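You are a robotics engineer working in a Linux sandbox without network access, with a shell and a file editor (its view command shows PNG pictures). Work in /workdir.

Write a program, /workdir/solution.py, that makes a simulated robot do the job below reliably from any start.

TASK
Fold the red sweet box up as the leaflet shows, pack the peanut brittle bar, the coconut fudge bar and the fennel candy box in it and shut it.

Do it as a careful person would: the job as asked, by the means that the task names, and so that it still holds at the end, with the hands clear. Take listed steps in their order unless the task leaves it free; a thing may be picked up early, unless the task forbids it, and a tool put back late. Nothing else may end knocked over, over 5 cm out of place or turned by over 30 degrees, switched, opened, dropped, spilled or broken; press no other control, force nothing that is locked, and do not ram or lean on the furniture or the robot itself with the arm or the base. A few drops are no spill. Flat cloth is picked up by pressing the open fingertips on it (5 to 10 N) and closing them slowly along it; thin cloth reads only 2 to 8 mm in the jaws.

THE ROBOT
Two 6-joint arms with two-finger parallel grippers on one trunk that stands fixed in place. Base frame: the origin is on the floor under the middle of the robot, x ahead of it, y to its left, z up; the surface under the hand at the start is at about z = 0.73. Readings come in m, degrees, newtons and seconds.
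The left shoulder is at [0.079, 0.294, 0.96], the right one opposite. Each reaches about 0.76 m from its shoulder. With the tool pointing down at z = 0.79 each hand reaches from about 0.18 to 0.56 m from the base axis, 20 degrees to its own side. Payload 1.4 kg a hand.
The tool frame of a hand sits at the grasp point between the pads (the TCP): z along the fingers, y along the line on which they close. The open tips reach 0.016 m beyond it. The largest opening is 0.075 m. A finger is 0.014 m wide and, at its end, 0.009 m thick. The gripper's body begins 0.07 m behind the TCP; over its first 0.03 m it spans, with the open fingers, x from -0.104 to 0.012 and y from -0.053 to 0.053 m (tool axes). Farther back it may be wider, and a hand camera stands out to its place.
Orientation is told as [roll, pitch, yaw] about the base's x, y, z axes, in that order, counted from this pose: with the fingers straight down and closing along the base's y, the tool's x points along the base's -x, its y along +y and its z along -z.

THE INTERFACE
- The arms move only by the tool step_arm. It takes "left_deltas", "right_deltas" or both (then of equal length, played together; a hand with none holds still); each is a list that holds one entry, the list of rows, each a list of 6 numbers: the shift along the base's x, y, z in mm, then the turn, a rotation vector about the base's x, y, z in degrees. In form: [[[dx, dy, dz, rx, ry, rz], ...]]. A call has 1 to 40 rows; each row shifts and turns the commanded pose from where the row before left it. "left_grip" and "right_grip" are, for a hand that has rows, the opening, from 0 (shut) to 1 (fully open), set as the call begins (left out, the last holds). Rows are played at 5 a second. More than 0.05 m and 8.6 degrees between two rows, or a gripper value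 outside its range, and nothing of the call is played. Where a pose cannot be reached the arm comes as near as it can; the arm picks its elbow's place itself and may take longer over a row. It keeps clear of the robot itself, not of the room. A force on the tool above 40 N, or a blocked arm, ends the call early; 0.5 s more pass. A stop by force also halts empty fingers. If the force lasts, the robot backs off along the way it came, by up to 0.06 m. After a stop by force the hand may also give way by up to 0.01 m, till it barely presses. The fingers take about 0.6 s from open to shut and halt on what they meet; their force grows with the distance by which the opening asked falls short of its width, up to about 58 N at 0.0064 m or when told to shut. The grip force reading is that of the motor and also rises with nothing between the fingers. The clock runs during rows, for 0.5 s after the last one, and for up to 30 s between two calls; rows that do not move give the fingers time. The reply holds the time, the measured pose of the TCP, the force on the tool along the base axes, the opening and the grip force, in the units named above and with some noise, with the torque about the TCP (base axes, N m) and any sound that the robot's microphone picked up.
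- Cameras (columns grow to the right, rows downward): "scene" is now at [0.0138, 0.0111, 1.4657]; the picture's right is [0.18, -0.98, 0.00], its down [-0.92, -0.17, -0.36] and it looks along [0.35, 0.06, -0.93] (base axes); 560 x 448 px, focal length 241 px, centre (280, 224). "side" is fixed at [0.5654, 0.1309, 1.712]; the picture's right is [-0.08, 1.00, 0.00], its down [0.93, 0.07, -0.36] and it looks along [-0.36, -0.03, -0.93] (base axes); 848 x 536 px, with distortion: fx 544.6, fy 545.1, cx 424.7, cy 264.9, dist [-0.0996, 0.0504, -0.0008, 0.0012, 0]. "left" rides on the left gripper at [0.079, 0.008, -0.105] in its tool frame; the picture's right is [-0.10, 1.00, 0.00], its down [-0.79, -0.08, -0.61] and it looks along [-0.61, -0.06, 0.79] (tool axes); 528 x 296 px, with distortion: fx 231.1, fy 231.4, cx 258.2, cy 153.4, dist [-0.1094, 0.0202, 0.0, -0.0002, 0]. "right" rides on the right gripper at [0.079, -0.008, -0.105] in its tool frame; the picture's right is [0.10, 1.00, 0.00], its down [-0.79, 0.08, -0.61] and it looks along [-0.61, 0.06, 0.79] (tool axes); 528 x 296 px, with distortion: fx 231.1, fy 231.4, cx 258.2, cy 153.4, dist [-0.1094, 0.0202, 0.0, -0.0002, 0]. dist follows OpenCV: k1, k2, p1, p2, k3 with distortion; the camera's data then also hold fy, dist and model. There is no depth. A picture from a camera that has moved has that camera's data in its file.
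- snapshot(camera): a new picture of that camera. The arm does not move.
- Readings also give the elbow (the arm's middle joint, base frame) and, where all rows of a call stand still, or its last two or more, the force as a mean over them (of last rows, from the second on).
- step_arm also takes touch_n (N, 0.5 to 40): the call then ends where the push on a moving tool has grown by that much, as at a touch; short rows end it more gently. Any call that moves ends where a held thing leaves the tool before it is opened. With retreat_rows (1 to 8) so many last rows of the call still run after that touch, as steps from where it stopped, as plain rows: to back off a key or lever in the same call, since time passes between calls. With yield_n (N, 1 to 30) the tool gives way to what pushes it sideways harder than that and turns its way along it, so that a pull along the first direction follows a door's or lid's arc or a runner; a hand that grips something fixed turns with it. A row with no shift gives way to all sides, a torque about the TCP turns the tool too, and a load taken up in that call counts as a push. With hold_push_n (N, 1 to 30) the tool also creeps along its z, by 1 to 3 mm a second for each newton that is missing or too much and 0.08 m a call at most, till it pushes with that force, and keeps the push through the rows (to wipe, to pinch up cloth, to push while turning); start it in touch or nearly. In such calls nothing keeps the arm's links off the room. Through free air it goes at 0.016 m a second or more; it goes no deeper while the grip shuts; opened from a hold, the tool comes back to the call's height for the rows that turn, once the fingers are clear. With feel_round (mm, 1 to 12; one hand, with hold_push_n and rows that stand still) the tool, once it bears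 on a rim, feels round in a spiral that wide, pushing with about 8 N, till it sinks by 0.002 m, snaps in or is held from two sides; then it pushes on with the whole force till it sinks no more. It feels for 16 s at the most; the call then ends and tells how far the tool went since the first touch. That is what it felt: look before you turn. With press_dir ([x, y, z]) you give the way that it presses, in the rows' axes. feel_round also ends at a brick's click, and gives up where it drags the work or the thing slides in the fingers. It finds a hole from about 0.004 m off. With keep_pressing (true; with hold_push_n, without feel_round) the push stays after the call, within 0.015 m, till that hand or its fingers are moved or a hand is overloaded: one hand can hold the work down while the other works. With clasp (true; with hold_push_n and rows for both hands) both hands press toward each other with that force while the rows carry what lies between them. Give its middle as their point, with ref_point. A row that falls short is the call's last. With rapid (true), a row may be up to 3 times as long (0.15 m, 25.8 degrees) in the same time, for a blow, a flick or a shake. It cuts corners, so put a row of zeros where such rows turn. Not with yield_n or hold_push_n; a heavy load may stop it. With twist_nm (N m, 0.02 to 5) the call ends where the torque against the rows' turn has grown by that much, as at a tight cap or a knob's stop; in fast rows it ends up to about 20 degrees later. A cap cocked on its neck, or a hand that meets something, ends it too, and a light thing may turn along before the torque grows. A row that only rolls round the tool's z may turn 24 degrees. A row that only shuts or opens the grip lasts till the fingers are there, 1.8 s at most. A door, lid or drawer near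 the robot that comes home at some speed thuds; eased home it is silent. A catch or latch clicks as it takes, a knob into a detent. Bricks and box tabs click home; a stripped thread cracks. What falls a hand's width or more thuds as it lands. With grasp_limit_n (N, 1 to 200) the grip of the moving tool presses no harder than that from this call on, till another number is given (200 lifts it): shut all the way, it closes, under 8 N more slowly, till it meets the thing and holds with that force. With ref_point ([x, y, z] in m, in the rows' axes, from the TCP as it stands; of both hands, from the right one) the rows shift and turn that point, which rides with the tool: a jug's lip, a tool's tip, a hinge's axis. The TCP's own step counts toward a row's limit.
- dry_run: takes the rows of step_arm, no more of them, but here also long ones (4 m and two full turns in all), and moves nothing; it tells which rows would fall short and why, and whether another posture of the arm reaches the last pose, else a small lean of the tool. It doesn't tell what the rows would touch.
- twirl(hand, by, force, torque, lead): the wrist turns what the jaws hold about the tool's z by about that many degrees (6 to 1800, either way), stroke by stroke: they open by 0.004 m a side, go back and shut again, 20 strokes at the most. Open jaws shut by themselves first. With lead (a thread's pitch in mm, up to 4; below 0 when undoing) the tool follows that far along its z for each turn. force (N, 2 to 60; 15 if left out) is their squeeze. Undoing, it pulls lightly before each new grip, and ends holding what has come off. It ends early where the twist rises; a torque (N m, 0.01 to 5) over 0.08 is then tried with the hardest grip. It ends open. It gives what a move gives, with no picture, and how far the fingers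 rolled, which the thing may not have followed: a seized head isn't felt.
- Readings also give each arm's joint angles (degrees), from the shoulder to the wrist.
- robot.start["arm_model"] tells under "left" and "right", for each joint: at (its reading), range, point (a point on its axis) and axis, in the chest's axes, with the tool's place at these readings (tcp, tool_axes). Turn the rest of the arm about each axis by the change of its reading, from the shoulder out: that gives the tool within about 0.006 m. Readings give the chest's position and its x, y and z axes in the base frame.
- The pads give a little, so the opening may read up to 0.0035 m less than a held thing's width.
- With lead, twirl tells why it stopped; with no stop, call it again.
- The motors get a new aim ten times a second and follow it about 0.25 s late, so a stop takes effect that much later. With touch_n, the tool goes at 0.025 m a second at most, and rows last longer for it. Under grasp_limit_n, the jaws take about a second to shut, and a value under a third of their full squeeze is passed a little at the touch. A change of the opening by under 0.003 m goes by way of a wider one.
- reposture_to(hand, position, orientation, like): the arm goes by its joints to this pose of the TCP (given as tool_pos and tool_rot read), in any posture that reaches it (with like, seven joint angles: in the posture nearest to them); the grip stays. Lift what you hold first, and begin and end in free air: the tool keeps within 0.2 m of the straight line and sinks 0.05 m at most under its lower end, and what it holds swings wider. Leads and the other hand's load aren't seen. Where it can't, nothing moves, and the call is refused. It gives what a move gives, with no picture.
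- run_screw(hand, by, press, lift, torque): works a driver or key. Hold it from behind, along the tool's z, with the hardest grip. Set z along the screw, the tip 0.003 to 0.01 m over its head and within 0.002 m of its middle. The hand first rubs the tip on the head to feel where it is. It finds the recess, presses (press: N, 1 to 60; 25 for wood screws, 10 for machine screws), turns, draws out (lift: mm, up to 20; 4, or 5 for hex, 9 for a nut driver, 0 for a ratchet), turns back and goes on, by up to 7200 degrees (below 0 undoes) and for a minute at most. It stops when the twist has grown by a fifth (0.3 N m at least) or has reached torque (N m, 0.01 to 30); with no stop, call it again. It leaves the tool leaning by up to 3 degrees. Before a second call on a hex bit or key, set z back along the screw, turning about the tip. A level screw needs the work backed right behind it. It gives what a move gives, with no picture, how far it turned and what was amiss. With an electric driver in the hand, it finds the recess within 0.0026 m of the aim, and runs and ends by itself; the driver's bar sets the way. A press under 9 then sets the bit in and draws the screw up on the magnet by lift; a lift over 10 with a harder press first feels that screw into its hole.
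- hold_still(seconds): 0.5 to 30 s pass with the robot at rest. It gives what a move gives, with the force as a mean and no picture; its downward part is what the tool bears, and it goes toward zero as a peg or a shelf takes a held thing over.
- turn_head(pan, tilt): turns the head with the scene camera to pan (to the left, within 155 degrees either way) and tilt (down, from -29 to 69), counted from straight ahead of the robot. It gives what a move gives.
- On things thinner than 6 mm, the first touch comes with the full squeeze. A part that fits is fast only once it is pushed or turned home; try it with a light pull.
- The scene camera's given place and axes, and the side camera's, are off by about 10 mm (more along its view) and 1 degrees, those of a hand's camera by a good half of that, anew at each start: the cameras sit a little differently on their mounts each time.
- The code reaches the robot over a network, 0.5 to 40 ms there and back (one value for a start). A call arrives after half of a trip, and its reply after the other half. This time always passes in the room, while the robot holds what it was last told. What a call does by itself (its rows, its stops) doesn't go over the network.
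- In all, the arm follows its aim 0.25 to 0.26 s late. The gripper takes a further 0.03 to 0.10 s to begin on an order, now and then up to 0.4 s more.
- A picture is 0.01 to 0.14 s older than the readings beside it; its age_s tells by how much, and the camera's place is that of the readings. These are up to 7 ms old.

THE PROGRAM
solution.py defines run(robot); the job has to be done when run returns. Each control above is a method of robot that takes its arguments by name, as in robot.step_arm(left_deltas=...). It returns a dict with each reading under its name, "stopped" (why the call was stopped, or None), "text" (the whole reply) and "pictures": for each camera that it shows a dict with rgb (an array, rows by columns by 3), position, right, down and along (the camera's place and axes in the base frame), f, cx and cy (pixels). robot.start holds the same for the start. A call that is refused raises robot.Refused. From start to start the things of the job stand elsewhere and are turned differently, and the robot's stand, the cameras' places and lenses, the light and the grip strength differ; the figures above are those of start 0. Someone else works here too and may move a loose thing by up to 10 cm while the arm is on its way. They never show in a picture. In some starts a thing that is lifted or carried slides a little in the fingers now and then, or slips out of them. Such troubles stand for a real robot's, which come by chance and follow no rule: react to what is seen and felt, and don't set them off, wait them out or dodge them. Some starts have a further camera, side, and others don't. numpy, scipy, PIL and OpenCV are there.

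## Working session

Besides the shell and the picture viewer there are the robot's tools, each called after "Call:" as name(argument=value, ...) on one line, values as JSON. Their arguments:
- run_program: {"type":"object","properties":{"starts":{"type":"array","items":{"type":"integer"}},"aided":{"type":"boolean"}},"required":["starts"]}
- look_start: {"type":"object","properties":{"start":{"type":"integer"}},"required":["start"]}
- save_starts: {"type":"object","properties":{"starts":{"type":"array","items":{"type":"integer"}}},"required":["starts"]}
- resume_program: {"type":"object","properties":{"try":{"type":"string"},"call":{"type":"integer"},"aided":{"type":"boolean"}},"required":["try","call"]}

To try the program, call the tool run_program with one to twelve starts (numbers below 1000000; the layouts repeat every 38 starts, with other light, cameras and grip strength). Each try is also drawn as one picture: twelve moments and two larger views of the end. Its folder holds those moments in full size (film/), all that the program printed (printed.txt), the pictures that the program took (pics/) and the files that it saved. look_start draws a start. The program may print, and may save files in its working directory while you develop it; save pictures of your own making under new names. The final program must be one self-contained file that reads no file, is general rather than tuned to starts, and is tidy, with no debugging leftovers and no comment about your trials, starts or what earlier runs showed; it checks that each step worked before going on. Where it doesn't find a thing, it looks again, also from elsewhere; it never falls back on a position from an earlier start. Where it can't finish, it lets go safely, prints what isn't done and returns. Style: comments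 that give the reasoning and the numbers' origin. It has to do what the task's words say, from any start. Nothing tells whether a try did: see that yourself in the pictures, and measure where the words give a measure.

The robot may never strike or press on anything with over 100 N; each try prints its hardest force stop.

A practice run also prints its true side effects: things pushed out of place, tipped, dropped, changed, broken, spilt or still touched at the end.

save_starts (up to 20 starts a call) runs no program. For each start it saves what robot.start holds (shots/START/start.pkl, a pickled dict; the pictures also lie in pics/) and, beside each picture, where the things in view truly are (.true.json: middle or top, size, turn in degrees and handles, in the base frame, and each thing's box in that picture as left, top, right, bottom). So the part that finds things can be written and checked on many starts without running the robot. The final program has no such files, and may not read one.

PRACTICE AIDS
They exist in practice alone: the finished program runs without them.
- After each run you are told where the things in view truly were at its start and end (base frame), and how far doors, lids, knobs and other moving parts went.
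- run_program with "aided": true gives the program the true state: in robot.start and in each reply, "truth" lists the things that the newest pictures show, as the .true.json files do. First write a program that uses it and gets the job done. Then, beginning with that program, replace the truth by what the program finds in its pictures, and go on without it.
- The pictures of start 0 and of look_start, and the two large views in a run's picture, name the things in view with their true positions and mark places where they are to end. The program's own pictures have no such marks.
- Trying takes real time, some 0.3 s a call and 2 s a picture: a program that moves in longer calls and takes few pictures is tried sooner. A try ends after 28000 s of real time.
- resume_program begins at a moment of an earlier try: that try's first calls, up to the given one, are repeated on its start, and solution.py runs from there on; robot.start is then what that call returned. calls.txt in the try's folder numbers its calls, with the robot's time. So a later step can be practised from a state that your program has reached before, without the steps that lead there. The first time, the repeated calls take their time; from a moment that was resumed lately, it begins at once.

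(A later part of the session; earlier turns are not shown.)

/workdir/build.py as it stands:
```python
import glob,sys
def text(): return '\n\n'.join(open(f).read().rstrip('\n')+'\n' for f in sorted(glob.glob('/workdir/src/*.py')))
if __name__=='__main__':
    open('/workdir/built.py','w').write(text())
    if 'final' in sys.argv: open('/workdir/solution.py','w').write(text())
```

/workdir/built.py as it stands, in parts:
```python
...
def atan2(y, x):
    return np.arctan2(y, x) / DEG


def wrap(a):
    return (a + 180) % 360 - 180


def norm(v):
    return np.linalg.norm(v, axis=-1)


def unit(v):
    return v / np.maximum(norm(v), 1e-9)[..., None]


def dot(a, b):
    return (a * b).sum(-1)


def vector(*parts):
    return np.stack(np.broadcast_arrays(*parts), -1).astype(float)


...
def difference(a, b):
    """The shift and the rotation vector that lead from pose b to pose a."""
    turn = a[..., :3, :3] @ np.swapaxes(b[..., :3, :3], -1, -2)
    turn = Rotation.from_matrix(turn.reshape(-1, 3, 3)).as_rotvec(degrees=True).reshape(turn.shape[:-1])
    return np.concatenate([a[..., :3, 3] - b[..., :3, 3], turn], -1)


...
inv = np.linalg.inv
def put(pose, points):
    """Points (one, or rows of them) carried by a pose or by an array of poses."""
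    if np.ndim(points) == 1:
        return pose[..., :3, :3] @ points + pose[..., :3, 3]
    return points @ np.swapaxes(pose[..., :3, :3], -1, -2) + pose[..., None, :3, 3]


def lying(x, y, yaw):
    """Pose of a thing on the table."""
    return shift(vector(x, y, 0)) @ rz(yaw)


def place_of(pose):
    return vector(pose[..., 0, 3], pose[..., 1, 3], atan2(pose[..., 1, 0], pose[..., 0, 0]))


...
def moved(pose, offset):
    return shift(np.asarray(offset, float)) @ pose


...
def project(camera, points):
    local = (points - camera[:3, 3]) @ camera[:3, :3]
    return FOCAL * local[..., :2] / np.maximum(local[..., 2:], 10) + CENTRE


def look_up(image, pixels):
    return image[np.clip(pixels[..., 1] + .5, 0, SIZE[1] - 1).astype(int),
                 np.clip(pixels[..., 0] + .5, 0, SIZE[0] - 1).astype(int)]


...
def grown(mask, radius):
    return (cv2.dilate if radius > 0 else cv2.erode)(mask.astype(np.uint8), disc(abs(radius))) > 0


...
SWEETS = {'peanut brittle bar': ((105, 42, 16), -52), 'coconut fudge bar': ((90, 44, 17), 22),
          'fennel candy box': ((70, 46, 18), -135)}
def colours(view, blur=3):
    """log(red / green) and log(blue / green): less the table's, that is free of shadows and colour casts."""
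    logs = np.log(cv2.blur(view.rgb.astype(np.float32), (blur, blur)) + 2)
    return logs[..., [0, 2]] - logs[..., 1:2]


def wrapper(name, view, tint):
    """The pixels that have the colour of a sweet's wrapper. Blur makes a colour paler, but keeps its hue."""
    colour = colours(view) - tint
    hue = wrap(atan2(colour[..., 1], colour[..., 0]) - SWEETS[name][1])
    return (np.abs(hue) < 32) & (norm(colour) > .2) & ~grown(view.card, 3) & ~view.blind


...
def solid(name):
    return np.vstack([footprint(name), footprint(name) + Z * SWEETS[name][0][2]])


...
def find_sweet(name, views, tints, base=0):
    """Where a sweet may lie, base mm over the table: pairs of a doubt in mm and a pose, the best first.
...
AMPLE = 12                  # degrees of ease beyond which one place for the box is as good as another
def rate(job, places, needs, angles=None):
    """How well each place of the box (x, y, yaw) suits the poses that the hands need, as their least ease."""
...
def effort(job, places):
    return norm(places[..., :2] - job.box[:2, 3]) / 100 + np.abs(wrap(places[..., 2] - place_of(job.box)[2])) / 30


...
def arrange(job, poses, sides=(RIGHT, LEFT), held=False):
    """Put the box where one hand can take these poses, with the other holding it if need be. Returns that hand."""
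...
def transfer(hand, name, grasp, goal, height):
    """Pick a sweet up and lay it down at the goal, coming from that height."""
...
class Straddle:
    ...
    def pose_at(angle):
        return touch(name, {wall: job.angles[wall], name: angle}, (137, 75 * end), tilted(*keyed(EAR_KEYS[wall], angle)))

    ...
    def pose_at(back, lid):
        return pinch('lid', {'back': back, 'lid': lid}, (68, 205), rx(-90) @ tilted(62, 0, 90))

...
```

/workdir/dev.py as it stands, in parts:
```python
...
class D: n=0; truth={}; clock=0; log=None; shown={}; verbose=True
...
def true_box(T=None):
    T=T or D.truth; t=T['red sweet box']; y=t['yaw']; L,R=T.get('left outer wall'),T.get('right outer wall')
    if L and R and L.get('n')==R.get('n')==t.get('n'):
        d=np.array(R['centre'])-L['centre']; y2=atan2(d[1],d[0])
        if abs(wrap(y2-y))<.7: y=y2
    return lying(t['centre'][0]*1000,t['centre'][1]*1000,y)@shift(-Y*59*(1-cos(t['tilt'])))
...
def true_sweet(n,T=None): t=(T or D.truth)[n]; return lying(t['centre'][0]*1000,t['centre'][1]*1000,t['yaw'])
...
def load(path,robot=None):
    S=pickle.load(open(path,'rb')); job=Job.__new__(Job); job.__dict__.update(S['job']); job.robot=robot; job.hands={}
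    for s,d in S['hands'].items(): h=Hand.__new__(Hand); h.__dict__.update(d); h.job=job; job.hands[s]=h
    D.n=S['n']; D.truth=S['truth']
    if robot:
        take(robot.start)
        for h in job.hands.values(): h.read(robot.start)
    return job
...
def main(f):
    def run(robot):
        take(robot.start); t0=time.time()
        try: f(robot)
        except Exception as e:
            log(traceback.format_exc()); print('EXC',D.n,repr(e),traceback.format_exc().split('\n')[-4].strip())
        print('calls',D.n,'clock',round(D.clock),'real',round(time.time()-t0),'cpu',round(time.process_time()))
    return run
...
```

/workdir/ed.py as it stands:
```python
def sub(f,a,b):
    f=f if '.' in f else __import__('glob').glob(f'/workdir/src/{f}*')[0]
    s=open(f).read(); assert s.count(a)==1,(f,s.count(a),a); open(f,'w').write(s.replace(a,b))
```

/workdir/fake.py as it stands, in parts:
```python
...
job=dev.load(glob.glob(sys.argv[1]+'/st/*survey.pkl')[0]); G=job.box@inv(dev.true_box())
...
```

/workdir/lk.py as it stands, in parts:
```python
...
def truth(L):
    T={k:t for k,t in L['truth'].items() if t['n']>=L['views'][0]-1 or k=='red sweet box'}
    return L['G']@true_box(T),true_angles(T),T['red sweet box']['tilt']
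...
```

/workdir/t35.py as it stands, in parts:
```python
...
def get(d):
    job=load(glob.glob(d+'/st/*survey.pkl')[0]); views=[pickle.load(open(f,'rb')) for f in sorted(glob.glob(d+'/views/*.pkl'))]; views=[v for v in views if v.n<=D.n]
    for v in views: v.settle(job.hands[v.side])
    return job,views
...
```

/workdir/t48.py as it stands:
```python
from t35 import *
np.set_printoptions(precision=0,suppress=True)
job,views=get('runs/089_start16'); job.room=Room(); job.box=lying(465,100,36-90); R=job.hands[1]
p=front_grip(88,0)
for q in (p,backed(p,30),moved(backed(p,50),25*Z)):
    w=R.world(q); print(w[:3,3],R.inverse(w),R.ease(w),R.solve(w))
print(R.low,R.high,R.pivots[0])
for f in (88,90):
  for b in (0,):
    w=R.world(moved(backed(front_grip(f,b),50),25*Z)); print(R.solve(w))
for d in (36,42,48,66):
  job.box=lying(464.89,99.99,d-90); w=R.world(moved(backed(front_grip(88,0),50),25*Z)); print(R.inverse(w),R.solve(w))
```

```bash
cd /workdir && python3 - <<'E'
from ed import sub
sub('70',"""    scores = np.array([rate(job, places, needs, angles) for needs in choices]) - effort(job, places)
    scores[:, 0] += AMPLE * (scores[:, 0] > 5)
""","""    eases = np.array([rate(job, places, needs, angles) for needs in choices])
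    scores = eases + 4 * np.minimum(eases - 5, 0) - effort(job, places)
    scores[:, 0] += AMPLE * (eases[:, 0] > 6)
""")
sub('75',"""    transfer(hand, name, grasp, goals[allowed[scores[allowed].argmax()]], 50)
    job.fresh = False
""","""    goal = goals[allowed[scores[allowed].argmax()]]
    if norm(difference(goal, job.sweets[name])) > 25:
        transfer(hand, name, grasp, goal, 50)
    job.fresh = False
""")
E
grep -n "hand.move" built.py | sed -n 1,200p | grep -n "pose_at(85)"; sed -n 1958p built.py; python3 build.py; export OMP_NUM_THREADS=1; (python3 fake.py runs/089_start28 > a.txt 2>&1 &  python3 fake.py runs/091_start9 > b.txt 2>&1; wait); cat a.txt; echo; cat b.txt | head -30
```

```text
23:1964:    hand.move(pose_at(85), moved(pose_at(70), [(0, 0, 0), (20, 0, 5), (60, 0, 30)]))
    hand.move(pose_at(start), step=15)
Traceback (most recent call last):
  File "/workdir/fake.py", line 9, in <module>
    job=dev.load(glob.glob(sys.argv[1]+'/st/*survey.pkl')[0]); G=job.box@inv(dev.true_box())
                 ~~~~~~~~~~~~~~~~~~~~~~~~~~~~~~~~~~~~~~~~^^^
IndexError: list index out of range

      moved coconut fudge bar [360. 480. 180.]
      moved fennel candy box [500. 460.  90.]
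      shoved to [307.1  -22.19 -12.95]
      shoved to [372.09 -26.19 -39.35]
      shoved to [420.92 -60.62 -48.57]
      place [405. -60. -48.] ['right'] [12.]
raise the front wall True sim 147 pics 11 cpu 18.9
      place [390. -60. -36.] ['right', 'left'] [12.]
      place [315. 100.  24.] ['left', 'right'] [11.]
      moved peanut brittle bar [360. 560.   0.]
      place [315. 100. -12.] ['left'] [12.]
raise the back wall True sim 316 pics 21 cpu 12.5
      place [360. 100.  -6.] ['right', 'left'] [12.]
fold in the back ears True sim 365 pics 24 cpu 3.8
      place [359.9   99.95  -6.  ] ['right', 'left'] [9.6]
fold in the front ears True sim 398 pics 26 cpu 3.3
      place [359.9   99.95  -6.  ] ['left', 'right'] [12.]
fold in the back ears True sim 446 pics 29 cpu 3.8
      place [359.9   99.95  -6.  ] ['left', 'right'] [12.]
fold in the front ears True sim 473 pics 31 cpu 3.1
      place [359.9   99.95  -6.  ] ['left', 'right'] [12.]
      place [359.9   99.95  -6.  ] ['left', 'right'] [12.]
      place [360.  60.  12.] ['left', 'right'] [12.]
      place [375.  60.   0.] ['left', 'right'] [12.]
lock the side walls True sim 630 pics 41 cpu 19.5
      place [374.85  59.99   0.01] ['right', 'left'] [11.8]
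      place [374.85  59.99   0.01] ['right', 'left'] [12.]
      place [374.85  59.99   0.01] ['right', 'left'] [12.]
lock the side walls True sim 771 pics 48 cpu 18.3
      place [374.85  59.99   0.01] ['left'] [12.]
```

```bash
cd /workdir && python3 - <<'E'
from ed import sub
sub('30',"""            normal = effect @ np.swapaxes(effect, -1, -2) + .003 * np.eye(6)
""","""            pull = dot(effect, miss[..., None, :])
            effect[np.where(pull > 0, self.high - joints, joints - self.low) < .61] = 0      # a joint at its limit stays there
            normal = effect @ np.swapaxes(effect, -1, -2) + .003 * np.eye(6)
""")
sub('80',"""    poses = [moved(pose_at(-15), (45, 0, 35)), moved(pose_at(70), (60, 0, 30))]
    hand = arrange(job, poses + [pose_at(angle) for angle in (-15, 10, 35, 60, 85, 110, 152)], [side], held=True)
""","""    poses = [moved(pose_at(-25), (45, 0, 35)), moved(pose_at(70), (60, 0, 30))]
    hand = arrange(job, poses + [pose_at(angle) for angle in (-25, 10, 35, 60, 85, 110, 152)], [side], held=True)
""")
E
python3 build.py; python3 t48.py | tail -6; cat > solution.py <<'E'
import sys; sys.path.insert(0,'/workdir')
from dev import *
D.most=5; D.until=2600
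run=main(whole)
E
export OMP_NUM_THREADS=1; (python3 fake.py runs/089_start16 > a.txt 2>&1 &  python3 fake.py runs/091_start5 > b.txt 2>&1; wait); grep -v "place \[" a.txt; echo; head -22 b.txt
```

```text
(array([  25.,   66.,   36.,   85.,   44., -107.]), np.float64(0.04096702772548547))
(array([  25.,   73.,   23.,   87.,   45., -107.]), np.float64(4.3743127469194985))
[  25.   66.   37.   84.   45. -107.] (array([  25.,   66.,   36.,   85.,   44., -107.]), np.float64(0.04089602131375617))
[  24.   78.  -12.  101.   46. -115.] (array([  25.,   69.,   32.,   87.,   45., -112.]), np.float64(14.52964858462837))
[  24.   79.  -54.  106.   48. -123.] (array([  25.,   69.,   31.,   87.,   47., -117.]), np.float64(30.78556048675128))
[  26.   81. -181.  115.   55. -142.] (array([  29.,   83.,    3.,   87.,   54., -117.]), np.float64(168.64932121717533))
      moved peanut brittle bar [340. 520. 120.]
      moved fennel candy box [ 280.  400. -150.]
raise the front wall True sim 129 pics 9 cpu 11.8
      moved peanut brittle bar [320. 560. 150.]
      moved fennel candy box [420. 460. 120.]
raise the back wall True sim 330 pics 21 cpu 12.5
fold in the back ears True sim 400 pics 25 cpu 4.2
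fold in the front ears True sim 434 pics 28 cpu 3.2
fold in the back ears True sim 494 pics 32 cpu 3.5
fold in the front ears True sim 517 pics 34 cpu 2.7
lock the side walls True sim 684 pics 45 cpu 13.6
lock the side walls True sim 825 pics 53 cpu 10.0
      moved peanut brittle bar [401.23 178.34 -65.99]
pack the peanut brittle bar True sim 876 pics 57 cpu 4.0
      moved coconut fudge bar [401.23 178.34 114.01]
pack the coconut fudge bar True sim 904 pics 61 cpu 6.2
      moved fennel candy box [401.23 178.34 -65.99]
pack the fennel candy box True sim 943 pics 65 cpu 5.2
fold in the lid's wings True sim 1011 pics 69 cpu 3.9
fold in the lid's wings True sim 1072 pics 73 cpu 6.8
fold the tuck flap True sim 1103 pics 75 cpu 7.2
shut the lid True sim 1136 pics 77 cpu 4.0

      shoved to [ 470.46 -142.19  258.29]
      shoved to [ 406.43 -130.59  -82.16]
      shoved to [ 451.88 -141.42  -54.55]
      place [ 450. -140.  -66.] ['right'] [12.]
raise the front wall True sim 126 pics 7 cpu 15.5
      place [ 435. -140.  -36.] ['right', 'left'] [12.]
      place [390. 140.  36.] ['left', 'right'] [8.]
      moved peanut brittle bar [520. 440. 120.]
      moved coconut fudge bar [400. 480. 180.]
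      moved fennel candy box [520. 320. 150.]
      place [390. 140.   0.] ['left'] [12.]
      moved fennel candy box [460. 380. 120.]
      place [389.89 140.04  36.01] ['left', 'right'] [9.2]
      place [375. 140.   0.] ['left'] [12.]
raise the back wall True sim 405 pics 27 cpu 19.5
      place [374.92 139.94  -0.01] ['right', 'left'] [12.]
fold in the back ears True sim 448 pics 30 cpu 3.5
      place [374.92 139.94  -0.01] ['right', 'left'] [12.]
fold in the front ears True sim 485 pics 32 cpu 3.2
      place [374.92 139.94  -0.01] ['left', 'right'] [12.]
fold in the back ears True sim 533 pics 35 cpu 3.6
      place [374.92 139.94  -0.01] ['left', 'right'] [12.]
```

```bash
cd /workdir && ls runs/091_start3/views | awk '$1>="0700"' | tr '\n' ' '; cat > t49.py <<'E'
from t35 import *
np.set_printoptions(precision=1,suppress=True)
d='runs/091_start3'; job,_=get(d); G=job.G
for f in sorted(glob.glob(d+'/views/*.pkl')):
    v=pickle.load(open(f,'rb'))
    if v.n<700: continue
    for n in SWEETS:
        t=v.truth[n]
        if t['n']<v.n: continue
        T=G@true_sweet(n,v.truth); base=t['centre'][2]*1000-730-SWEETS[n][0][2]/2
        if base<2: continue
        r=find_sweet(n,[v],job.tints,base); print(v.n,n[:6],round(base),[(round(a,1),place_of(inv(T)@p)) for a,p in r])
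E
python3 t49.py
```

```text
0701.pkl 0704.pkl 0707.pkl 0711.pkl 0724.pkl 0727.pkl 0730.pkl 0733.pkl 0747.pkl 0750.pkl 0762.pkl 0765.pkl 0768.pkl 0771.pkl 0784.pkl 0787.pkl 0796.pkl 0799.pkl 0821.pkl 0824.pkl 0838.pkl 0841.pkl 0864.pkl 0867.pkl 724 peanut 3 []
727 peanut 3 []
730 peanut 3 []
733 peanut 3 []
747 peanut 3 []
747 coconu 18 []
750 peanut 3 []
750 coconu 18 []
762 peanut 3 []
762 coconu 18 []
765 peanut 3 []
765 coconu 18 []
768 peanut 3 []
768 coconu 18 []
771 peanut 3 []
771 coconu 18 []
784 peanut 3 []
784 coconu 18 []
784 fennel 36 []
787 peanut 3 []
787 coconu 18 []
787 fennel 36 []
796 peanut 3 []
796 coconu 18 []
796 fennel 36 []
799 peanut 3 []
799 coconu 18 []
799 fennel 36 []
821 peanut 3 [(np.float64(11.8), array([-650.4, -389.4, -143.5]))]
821 coconu 18 []
821 fennel 36 []
824 peanut 3 []
824 coconu 18 []
824 fennel 36 []
838 peanut 3 []
838 coconu 18 []
838 fennel 36 []
841 peanut 3 []
841 coconu 18 []
841 fennel 36 []
864 peanut 3 [(np.float64(14.5), array([768.3, -37.8, 158.5]))]
864 coconu 18 []
864 fennel 36 []
867 peanut 3 []
867 coconu 18 []
867 fennel 36 []
```

```bash
cd /workdir && cat > t50.py <<'E'
from t35 import *
d='runs/091_start3'; job,_=get(d); ims=[]
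for n in (724,727,730,747,750,765,784,787):
    v=pickle.load(open(f'{d}/views/{n:04d}.pkl','rb')); im=v.rgb.copy(); name=list(SWEETS)[0 if n<740 else 1 if n<780 else 2]
    m=wrapper(name,v,job.tints[v.side]); im[grown(m,1)&~m]=(0,255,0); ims.append(im)
cv2.imwrite('v/a.png',np.vstack([np.hstack(ims[i:i+2]) for i in range(0,8,2)])[...,::-1])
E
python3 t50.py
```

```text
(no output)
```

View /workdir/v/a.png

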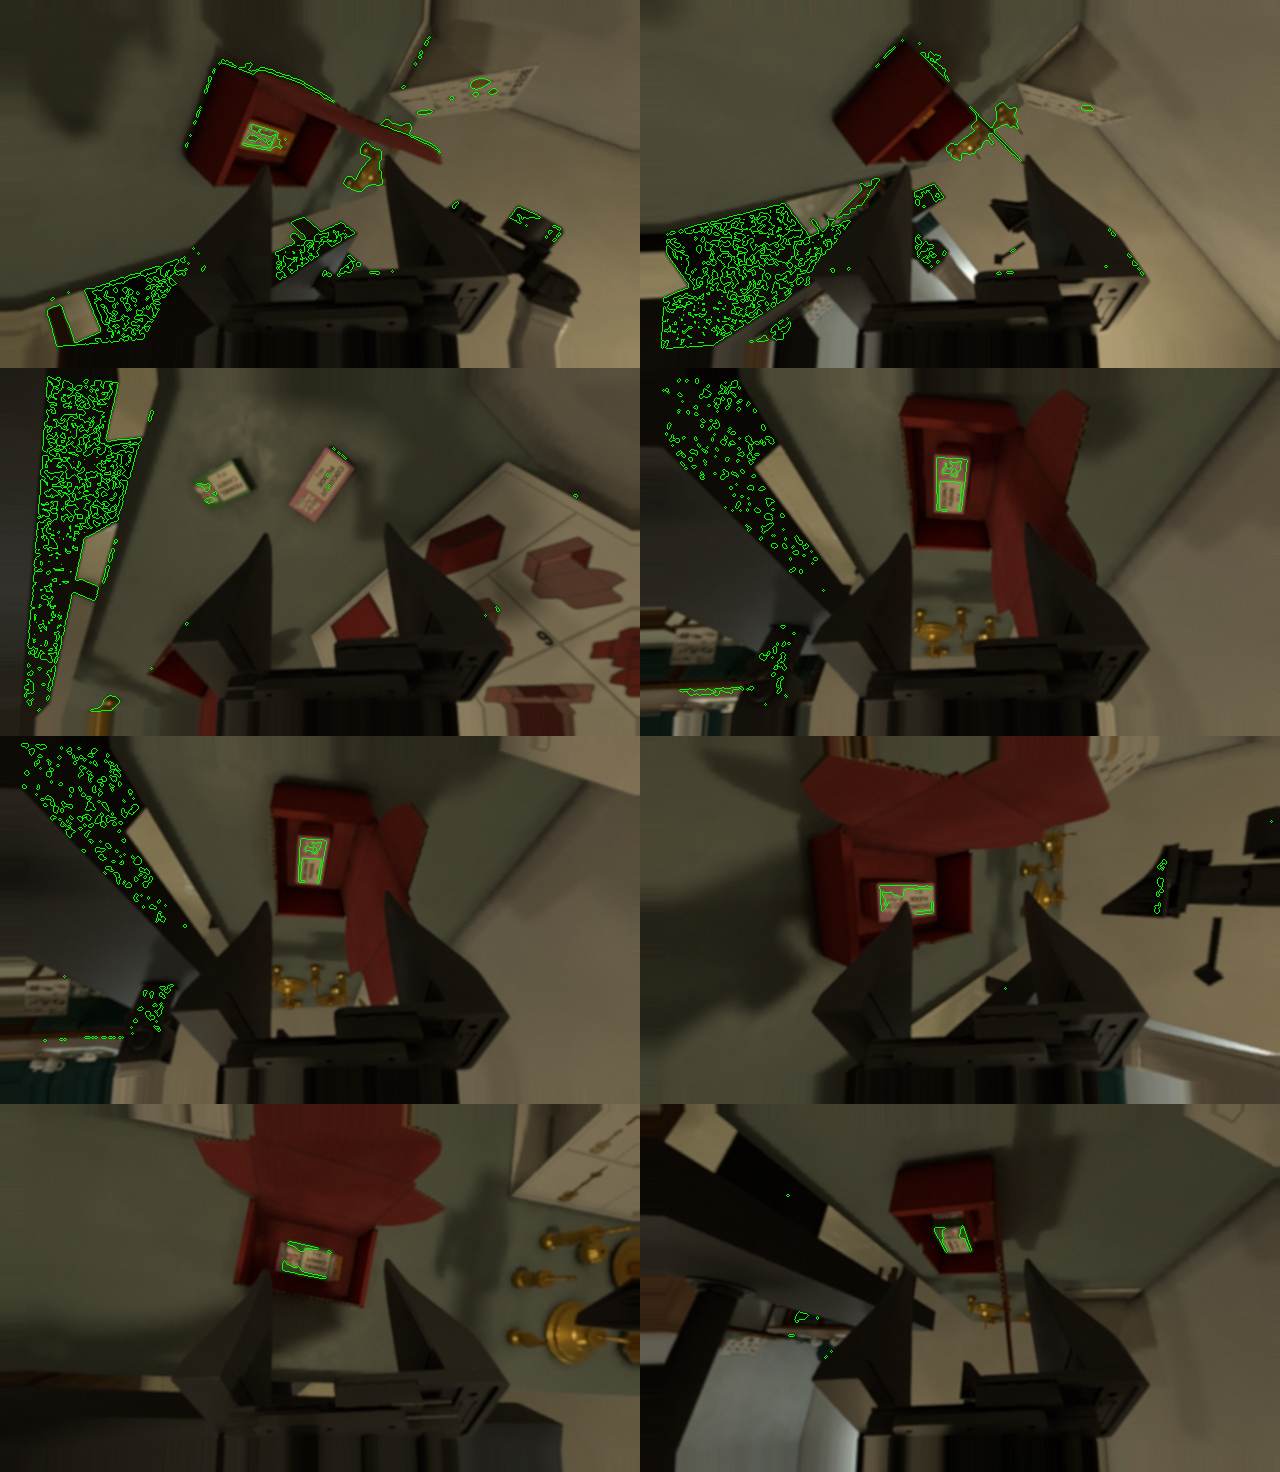

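```bash
cd /workdir && cat > t50.py <<'E'
from t35 import *
np.set_printoptions(precision=2,suppress=True)
d='runs/091_start3'; job,_=get(d); ims=[]; G=job.G
for n in (724,747,750,765,784,787):
    v=pickle.load(open(f'{d}/views/{n:04d}.pkl','rb')); im=v.rgb.copy(); name=list(SWEETS)[0 if n<740 else 1 if n<780 else 2]
    t=v.truth[name]; T=moved(G@true_sweet(name,v.truth),Z*(t['centre'][2]*1000-730-SWEETS[name][0][2]/2)); (L,W,H),_=SWEETS[name]
    C=colours(v)-job.tints[v.side]
    S=vector(*np.mgrid[-.46:.47:.04,-.42:.43:.07],0).reshape(-1,3); P=put(T,S*(L,W,0)+Z*H); c=look_up(C,project(v.camera,P))
    ends=np.abs(S[:,0])>.4
    box=G@true_box(v.truth); F=put(box,vector(*np.mgrid[-80:81:10,-50:51:10],3).reshape(-1,3)); f=look_up(C,project(v.camera,F))
    print(n,name[:6],'ends',np.percentile(c[ends],[25,50,75],axis=0).T.ravel(),'mid',np.percentile(c[~ends],[25,50,75],axis=0).T.ravel(),'floor',np.percentile(f,[25,50,75],axis=0).T.ravel())
    px=project(v.camera,T[:3,3]).astype(int); cut=lambda a:cv2.resize(a[px[1]-60:px[1]+60,px[0]-70:px[0]+70],None,fx=2,fy=2,interpolation=cv2.INTER_NEAREST)
    g=lambda a:np.repeat(np.clip(a,0,255).astype(np.uint8)[...,None],3,-1)
    ims.append(np.vstack([cut(np.clip(im*2.,0,255).astype(np.uint8)),cut(g(C[...,0]*110+40)),cut(g(C[...,1]*110+128))]))
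cv2.imwrite('v/a.png',np.hstack(ims)[...,::-1])
E
python3 t50.py
```

```text
724 peanut ends [ 0.46  0.57  0.61 -0.97 -0.58 -0.22] mid [ 0.17  0.24  0.5  -0.72 -0.13 -0.07] floor [ 0.63  1.12  1.51 -0.34 -0.21 -0.16]
747 coconu ends [ 0.17  0.32  0.46 -0.01  0.07  0.14] mid [ 0.15  0.18  0.32 -0.05 -0.    0.07] floor [ 0.58  1.09  1.4  -0.19 -0.14 -0.04]
750 coconu ends [ 0.16  0.34  0.46 -0.01  0.08  0.13] mid [ 0.16  0.19  0.32 -0.05 -0.01  0.06] floor [ 0.52  1.1   1.45 -0.2  -0.14 -0.01]
765 coconu ends [0.19 0.29 0.44 0.   0.06 0.13] mid [ 0.15  0.18  0.3  -0.06 -0.03  0.04] floor [ 0.34  1.1   1.42 -0.21 -0.15 -0.06]
784 fennel ends [-0.02  0.08  0.12 -0.29 -0.13 -0.07] mid [ 0.01  0.12  0.16 -0.22 -0.1  -0.06] floor [ 0.28  1.07  1.32 -0.25 -0.17 -0.1 ]
787 fennel ends [-0.05  0.08  0.1  -0.18 -0.07 -0.04] mid [-0.    0.11  0.14 -0.17 -0.08 -0.05] floor [ 0.47  1.3   1.59 -0.32 -0.21 -0.13]
```

View /workdir/v/a.png

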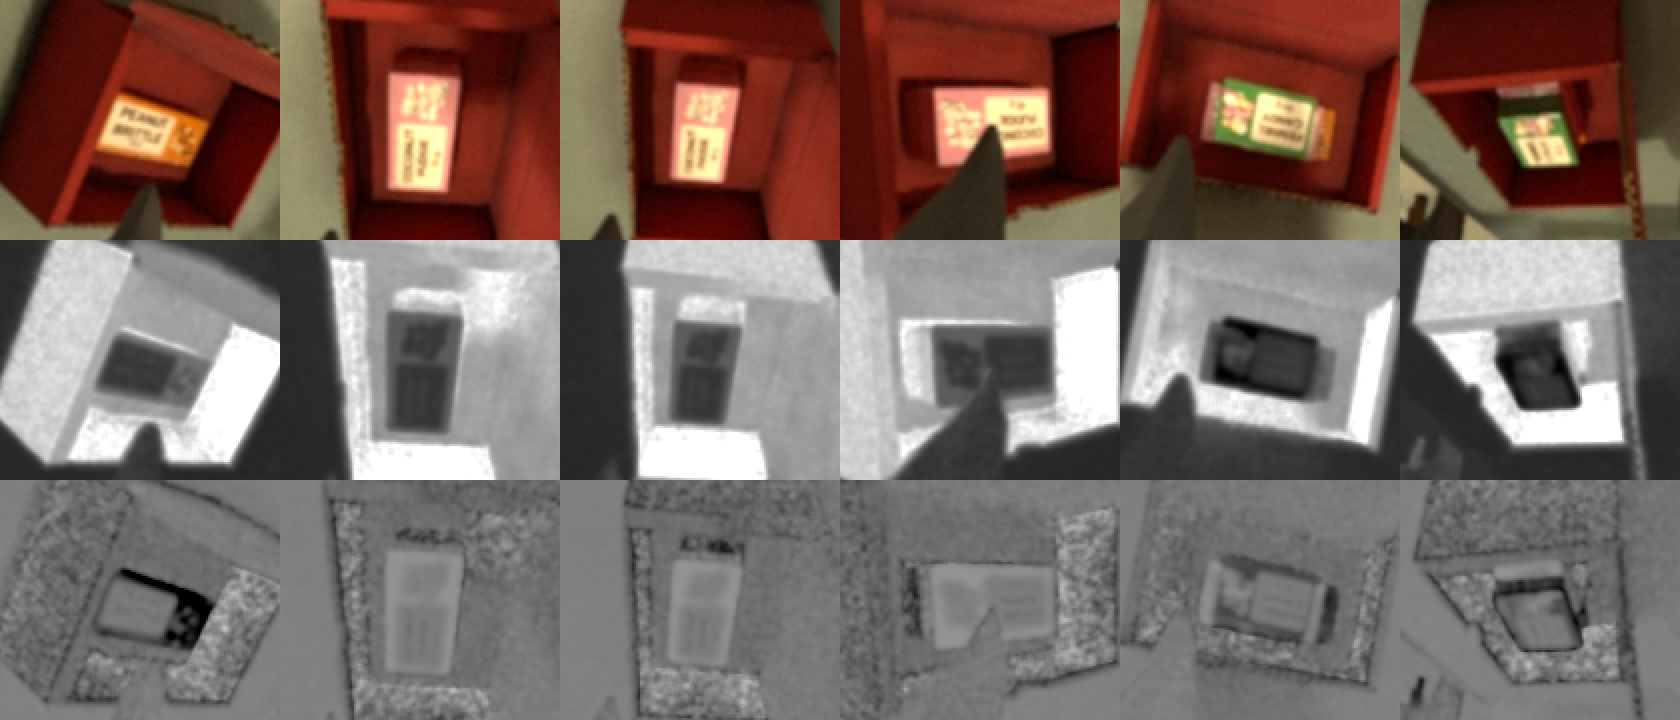

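```bash
cd /workdir && python3 - <<'E'
from ed import sub
sub('50',"""def wrapper(name, view, tint):
    \"\"\"The pixels that have the colour of a sweet's wrapper. Blur makes a colour paler, but keeps its hue.\"\"\"
    colour = colours(view) - tint
    hue = wrap(atan2(colour[..., 1], colour[..., 0]) - SWEETS[name][1])
    return (np.abs(hue) < 32) & (norm(colour) > .2) & ~grown(view.card, 3) & ~view.blind
""","""def wrapper(name, view, tint, in_box):
    \"\"\"The pixels that have the colour of a sweet's wrapper. Blur makes a colour paler, but keeps its hue.\"\"\"
    colour = colours(view) - tint
    hue = wrap(atan2(colour[..., 1], colour[..., 0]) - SWEETS[name][1])
    card = colour[..., 0] > .75 if in_box else grown(view.card, 3)      # the light in the box is redder
    return (np.abs(hue) < 32 - 8 * in_box) & (norm(colour) > .2) & ~card & ~view.blind
""")
sub('50',"""    The wrapper's colour runs round the label, so the hull of a patch of that colour is the sweet's silhouette.
    \"\"\"
""","""    The wrapper's colour runs round the label, so the hull of a patch of that colour is the sweet's silhouette.
    In the box, only the top face keeps its colour.
    \"\"\"
    shape = solid(name)[4 if base else 0:] + base * Z
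""")
sub('50',"wrapper(name, view, tints[view.side]), 3)","wrapper(name, view, tints[view.side], base > 0), 3)")
sub('50',"eye + rays * (base + height / 2 - eye[2])","eye + rays * (shape[:, 2].mean() - eye[2])")
sub('50',"put(lying(*place), solid(name)) + base * Z)","put(lying(*place), shape))")
sub('50',"(length, width, height), found = SWEETS[name][0], []","(length, width, _), found = SWEETS[name][0], []")
E
python3 build.py; python3 t49.py | awk '$1<800'; sed -i 's/r=find_sweet(n,\[v\],job.tints,base); print(v.n,n\[:6\],round(base),.*/r=[(m[:4],round(a,1),place_of(inv(T)@p)) for m in SWEETS if m!=n for a,p in find_sweet(m,[v],job.tints,base) if norm(p[:2,3]-T[:2,3])<80]; print(v.n,n[:6],r) if r else 0/' t49.py; python3 t49.py
```

```text
724 peanut 3 [(np.float64(4.7), array([  5.6,  -2.6, 178.9]))]
727 peanut 3 []
730 peanut 3 [(np.float64(13.5), array([427.4, -78.4, 179.1]))]
733 peanut 3 []
747 peanut 3 []
747 coconu 18 [(np.float64(3.3), array([-2.9,  0.7, -0.2]))]
750 peanut 3 []
750 coconu 18 [(np.float64(3.8), array([-3.2, -0.1,  0.1]))]
762 peanut 3 []
762 coconu 18 [(np.float64(3.1), array([-1. ,  0.8,  0. ]))]
765 peanut 3 []
765 coconu 18 [(np.float64(3.9), array([-2.8, -0.4, -2.5]))]
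768 peanut 3 []
768 coconu 18 []
771 peanut 3 []
771 coconu 18 []
784 peanut 3 []
784 coconu 18 []
784 fennel 36 []
787 peanut 3 [(np.float64(7.3), array([  37.4,  -12.5, -178.4]))]
787 coconu 18 []
787 fennel 36 []
796 peanut 3 []
796 coconu 18 []
796 fennel 36 [(np.float64(5.4), array([-1.8,  0.3, -1.3]))]
799 peanut 3 []
799 coconu 18 []
799 fennel 36 [(np.float64(4.4), array([-3.6, -0.5,  2.2]))]
747 peanut [('coco', np.float64(5.4), array([  3.6,  -2.6, 178.4]))]
750 peanut [('coco', np.float64(5.6), array([  6.1,  -1.3, 177.7]))]
762 peanut [('coco', np.float64(5.2), array([   8.8,   -3.6, -178.4]))]
765 peanut [('coco', np.float64(5.0), array([  7.2,  -1.9, 176.8]))]
787 coconu [('pean', np.float64(5.7), array([-23.8,   4.2,  -2.3]))]
787 fennel [('pean', np.float64(5.1), array([-2. , -0.7, -4.9]))]
796 peanut [('fenn', np.float64(5.3), array([-27.6,  -4.5, 178.7]))]
796 coconu [('fenn', np.float64(4.8), array([10.5,  2. ,  1.7]))]
799 peanut [('fenn', np.float64(6.7), array([-31.7,  -6.3, 176.9]))]
799 coconu [('fenn', np.float64(5.2), array([13.8,  3.3,  0.7]))]
821 peanut [('fenn', np.float64(4.2), array([-22.4,   5.5, 179. ]))]
821 coconu [('fenn', np.float64(4.2), array([ 8.5, -3.8, -1.1]))]
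824 peanut [('fenn', np.float64(4.3), array([-21.4,   4.4, 179.2]))]
824 coconu [('fenn', np.float64(3.7), array([ 8.2, -3.5, -0.1]))]
```

```bash
cd /workdir && python3 - <<'E'
from ed import sub
sub('50',"""    colour = colours(view) - tint
    hue = wrap""","""    colour = colours(view) - tint - (.1 * in_box, 0)        # the light in the box is redder
    hue = wrap""")
sub('50',"colour[..., 0] > .75 if in_box else grown(view.card, 3)      # the light in the box is redder","colour[..., 0] > .65 if in_box else grown(view.card, 3)")
sub('50',"32 - 8 * in_box","32 - 4 * in_box")
E
python3 build.py; cat > t49.py <<'E'
from t35 import *
np.set_printoptions(precision=0,suppress=True)
d=sys.argv[1]; job,_=get(d); G=job.G
for f in sorted(glob.glob(d+'/views/*.pkl')):
    v=pickle.load(open(f,'rb'))
    if v.n<int(sys.argv[2]) or v.n>int(sys.argv[3]): continue
    ins=[n for n in SWEETS if v.truth[n]['centre'][2]>.7405]
    if not ins: continue
    n=ins[-1]; T=G@true_sweet(n,v.truth); base=v.truth[n]['centre'][2]*1000-730-SWEETS[n][0][2]/2
    sight=unit(v.camera[:3,3]-T[:3,3])[2]
    print(v.n,n[:6],round(base),round(sight,2),[(round(float(a),1),place_of(inv(T)@p)) for a,p in find_sweet(n,[v],job.tints,base)],
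      'FALSE',[(m[:4],round(float(a),1)) for m in SWEETS if m not in ins for a,p in find_sweet(m,[v],job.tints,base+16) if norm(p[:2,3]-T[:2,3])<80])
E
python3 t49.py runs/091_start3 700 830
```

```text
724 peanut 3 0.69 [(4.7, array([  6.,  -3., 179.]))] FALSE []
727 peanut 3 0.43 [] FALSE []
730 peanut 3 0.55 [] FALSE []
733 peanut 3 0.51 [] FALSE []
747 coconu 18 0.87 [(3.3, array([-3.,  1., -0.]))] FALSE []
750 coconu 18 0.81 [(3.8, array([-3., -0.,  0.]))] FALSE []
762 coconu 18 0.69 [(3.2, array([-1.,  1.,  0.]))] FALSE []
765 coconu 18 0.81 [(4.0, array([-3., -0., -3.]))] FALSE []
768 coconu 18 0.58 [] FALSE []
771 coconu 18 0.58 [] FALSE []
784 fennel 36 0.99 [] FALSE []
787 fennel 36 0.61 [] FALSE []
796 fennel 36 0.86 [(4.7, array([-3., -1.,  2.]))] FALSE []
799 fennel 36 0.78 [(4.4, array([-5., -1.,  3.]))] FALSE []
821 fennel 36 0.91 [(4.5, array([-2., -1.,  1.]))] FALSE []
824 fennel 36 0.92 [(4.3, array([-2., -2.,  1.]))] FALSE []
```

```bash
cd /workdir && cat > t50.py <<'E'
from t35 import *
np.set_printoptions(precision=2,suppress=True)
d='runs/091_start3'; job,_=get(d); ims=[]; G=job.G
for n in (784,787,796,821):
    v=pickle.load(open(f'{d}/views/{n:04d}.pkl','rb')); im=np.clip(v.rgb*2.,0,255).astype(np.uint8); name=list(SWEETS)[2]
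    T=G@true_sweet(name,v.truth); m=wrapper(name,v,job.tints[v.side],True); im2=im.copy(); im2[m]=(0,255,255)
    px=project(v.camera,T[:3,3]+40*Z).astype(int); cut=lambda a:cv2.resize(a[px[1]-45:px[1]+45,px[0]-50:px[0]+50],None,fx=3,fy=3,interpolation=cv2.INTER_NEAREST)
    ims.append(np.vstack([cut(im),cut(im2)]))
cv2.imwrite('v/a.png',np.hstack(ims)[...,::-1])
E
python3 t50.py
```

```text
(no output)
```

View /workdir/v/a.png

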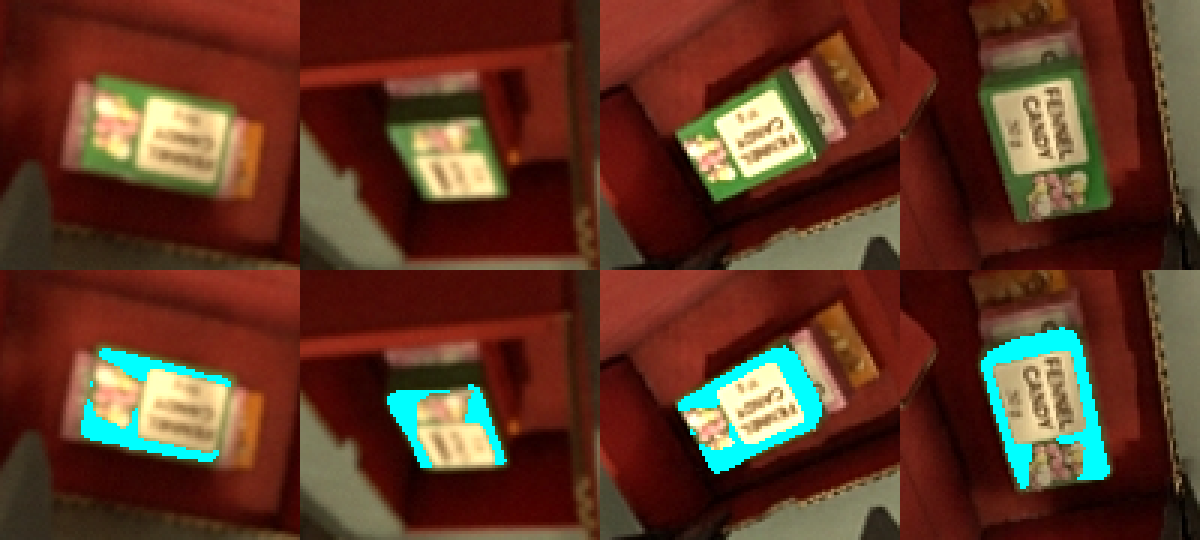

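```bash
cd /workdir && python3 - <<'E'
from ed import sub
sub('50',"""        eye, patches = view.camera[:3, 3], grown(grown(wrapper(name, view, tints[view.side], base > 0), 3), -3)
        for outline in cv2.findContours(patches.astype(np.uint8), cv2.RETR_EXTERNAL, cv2.CHAIN_APPROX_SIMPLE)[0]:
            hull = cv2.convexHull(outline)[:, 0]
""","""        eye = view.camera[:3, 3]
        for hull in hulls(wrapper(name, view, tints[view.side], base > 0)):
""")
sub('50',"""def find_sweet(""","""def hulls(mask):
    \"\"\"Convex hulls of a mask's patches: once with small gaps closed, once with gaps as wide as a label.\"\"\"
    for patches in (grown(grown(mask, 3), -3), grown(grown(grown(grown(mask, -1), 1), 15), -15)):
        for outline in cv2.findContours(patches.astype(np.uint8), cv2.RETR_EXTERNAL, cv2.CHAIN_APPROX_SIMPLE)[0]:
            yield cv2.convexHull(outline)[:, 0]


def find_sweet(""")
E
python3 build.py; python3 t49.py runs/091_start3 780 830; cat > t51.py <<'E'
from t35 import *
np.set_printoptions(precision=0,suppress=True)
for d in sys.argv[1:]:
    job,views=get(d); G=job.G; t=time.process_time()
    for n in SWEETS:
        T=G@true_sweet(n); r=find_sweet(n,views,job.tints); print(d,n[:6],len(r),[(round(float(a),1),place_of(inv(T)@p)) for a,p in r[:2]],'false',[(round(float(a),1)) for a,p in r if norm(p[:2,3]-T[:2,3])>15][:3])
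    print(time.process_time()-t)
E
python3 t51.py runs/091_start{3,5,6,9,14} runs/089_start16
```

```text
784 fennel 36 0.99 [(5.7, array([-1.,  0.,  1.]))] FALSE []
787 fennel 36 0.61 [(4.0, array([-2.,  0., -2.]))] FALSE []
796 fennel 36 0.86 [(4.7, array([-3., -1.,  2.])), (4.8, array([-3., -1.,  2.]))] FALSE []
799 fennel 36 0.78 [(4.4, array([-5., -1.,  3.])), (4.4, array([-5., -1.,  3.]))] FALSE []
821 fennel 36 0.91 [(4.5, array([-2., -1.,  1.])), (4.6, array([-2., -1.,  1.]))] FALSE []
824 fennel 36 0.92 [(4.3, array([-2., -2.,  1.])), (4.5, array([-2., -2.,  1.]))] FALSE []
runs/091_start3 peanut 9 [(3.8, array([ 1.,  0., -0.])), (3.9, array([ 1.,  1., -0.]))] false [11.3, 12.1]
runs/091_start3 coconu 9 [(4.3, array([  -0.,    3., -180.])), (4.3, array([-1.,  1.,  1.]))] false [14.5]
runs/091_start3 fennel 16 [(4.3, array([  -2.,    0., -178.])), (4.4, array([  -2.,    0., -178.]))] false []
3.5998333290000004
runs/091_start5 peanut 17 [(3.9, array([   1.,   -1., -180.])), (4.0, array([   1.,   -1., -180.]))] false [10.8]
runs/091_start5 coconu 11 [(3.5, array([   0.,   -1., -180.])), (3.7, array([   0.,   -1., -180.]))] false []
runs/091_start5 fennel 15 [(4.0, array([0., 0., 0.])), (4.1, array([0., 0., 0.]))] false []
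3.467054066
runs/091_start6 peanut 13 [(3.8, array([ -1.,  -0., 180.])), (3.8, array([ -1.,  -0., 180.]))] false [10.2, 12.3]
runs/091_start6 coconu 19 [(3.9, array([  -2.,    1., -179.])), (3.9, array([  -2.,    1., -179.]))] false [9.9, 10.0, 11.4]
runs/091_start6 fennel 15 [(5.0, array([-2., -2., -0.])), (5.2, array([-3., -2., -1.]))] false []
4.268979198
runs/091_start9 peanut 14 [(4.1, array([ -2.,  -1., 180.])), (4.1, array([ -2.,  -1., 180.]))] false [9.1, 10.7]
runs/091_start9 coconu 22 [(4.0, array([-0., -0., -1.])), (4.0, array([ 0., -0., -1.]))] false [9.8, 11.1]
runs/091_start9 fennel 25 [(4.1, array([-3.,  1., -3.])), (4.2, array([-3.,  1., -3.]))] false []
4.530493676000001
runs/091_start14 peanut 11 [(4.0, array([-1.,  0.,  1.])), (4.0, array([-1.,  0.,  1.]))] false [11.5]
runs/091_start14 coconu 14 [(4.9, array([   1.,   -0., -180.])), (4.9, array([   1.,   -0., -179.]))] false [8.2, 9.2]
runs/091_start14 fennel 16 [(4.7, array([-1., -0.,  0.])), (4.7, array([-1., -0.,  0.]))] false []
4.387852777999999
runs/089_start16 peanut 28 [(3.4, array([  -1.,    0., -180.])), (3.5, array([  -1.,    0., -180.]))] false [8.1, 8.2, 10.2]
runs/089_start16 coconu 14 [(4.2, array([ -1.,  -2., 179.])), (4.2, array([-1., -2., -1.]))] false []
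runs/089_start16 fennel 30 [(4.6, array([ -0.,   1., 179.])), (4.6, array([ -0.,   1., 179.]))] false []
7.644548429
```

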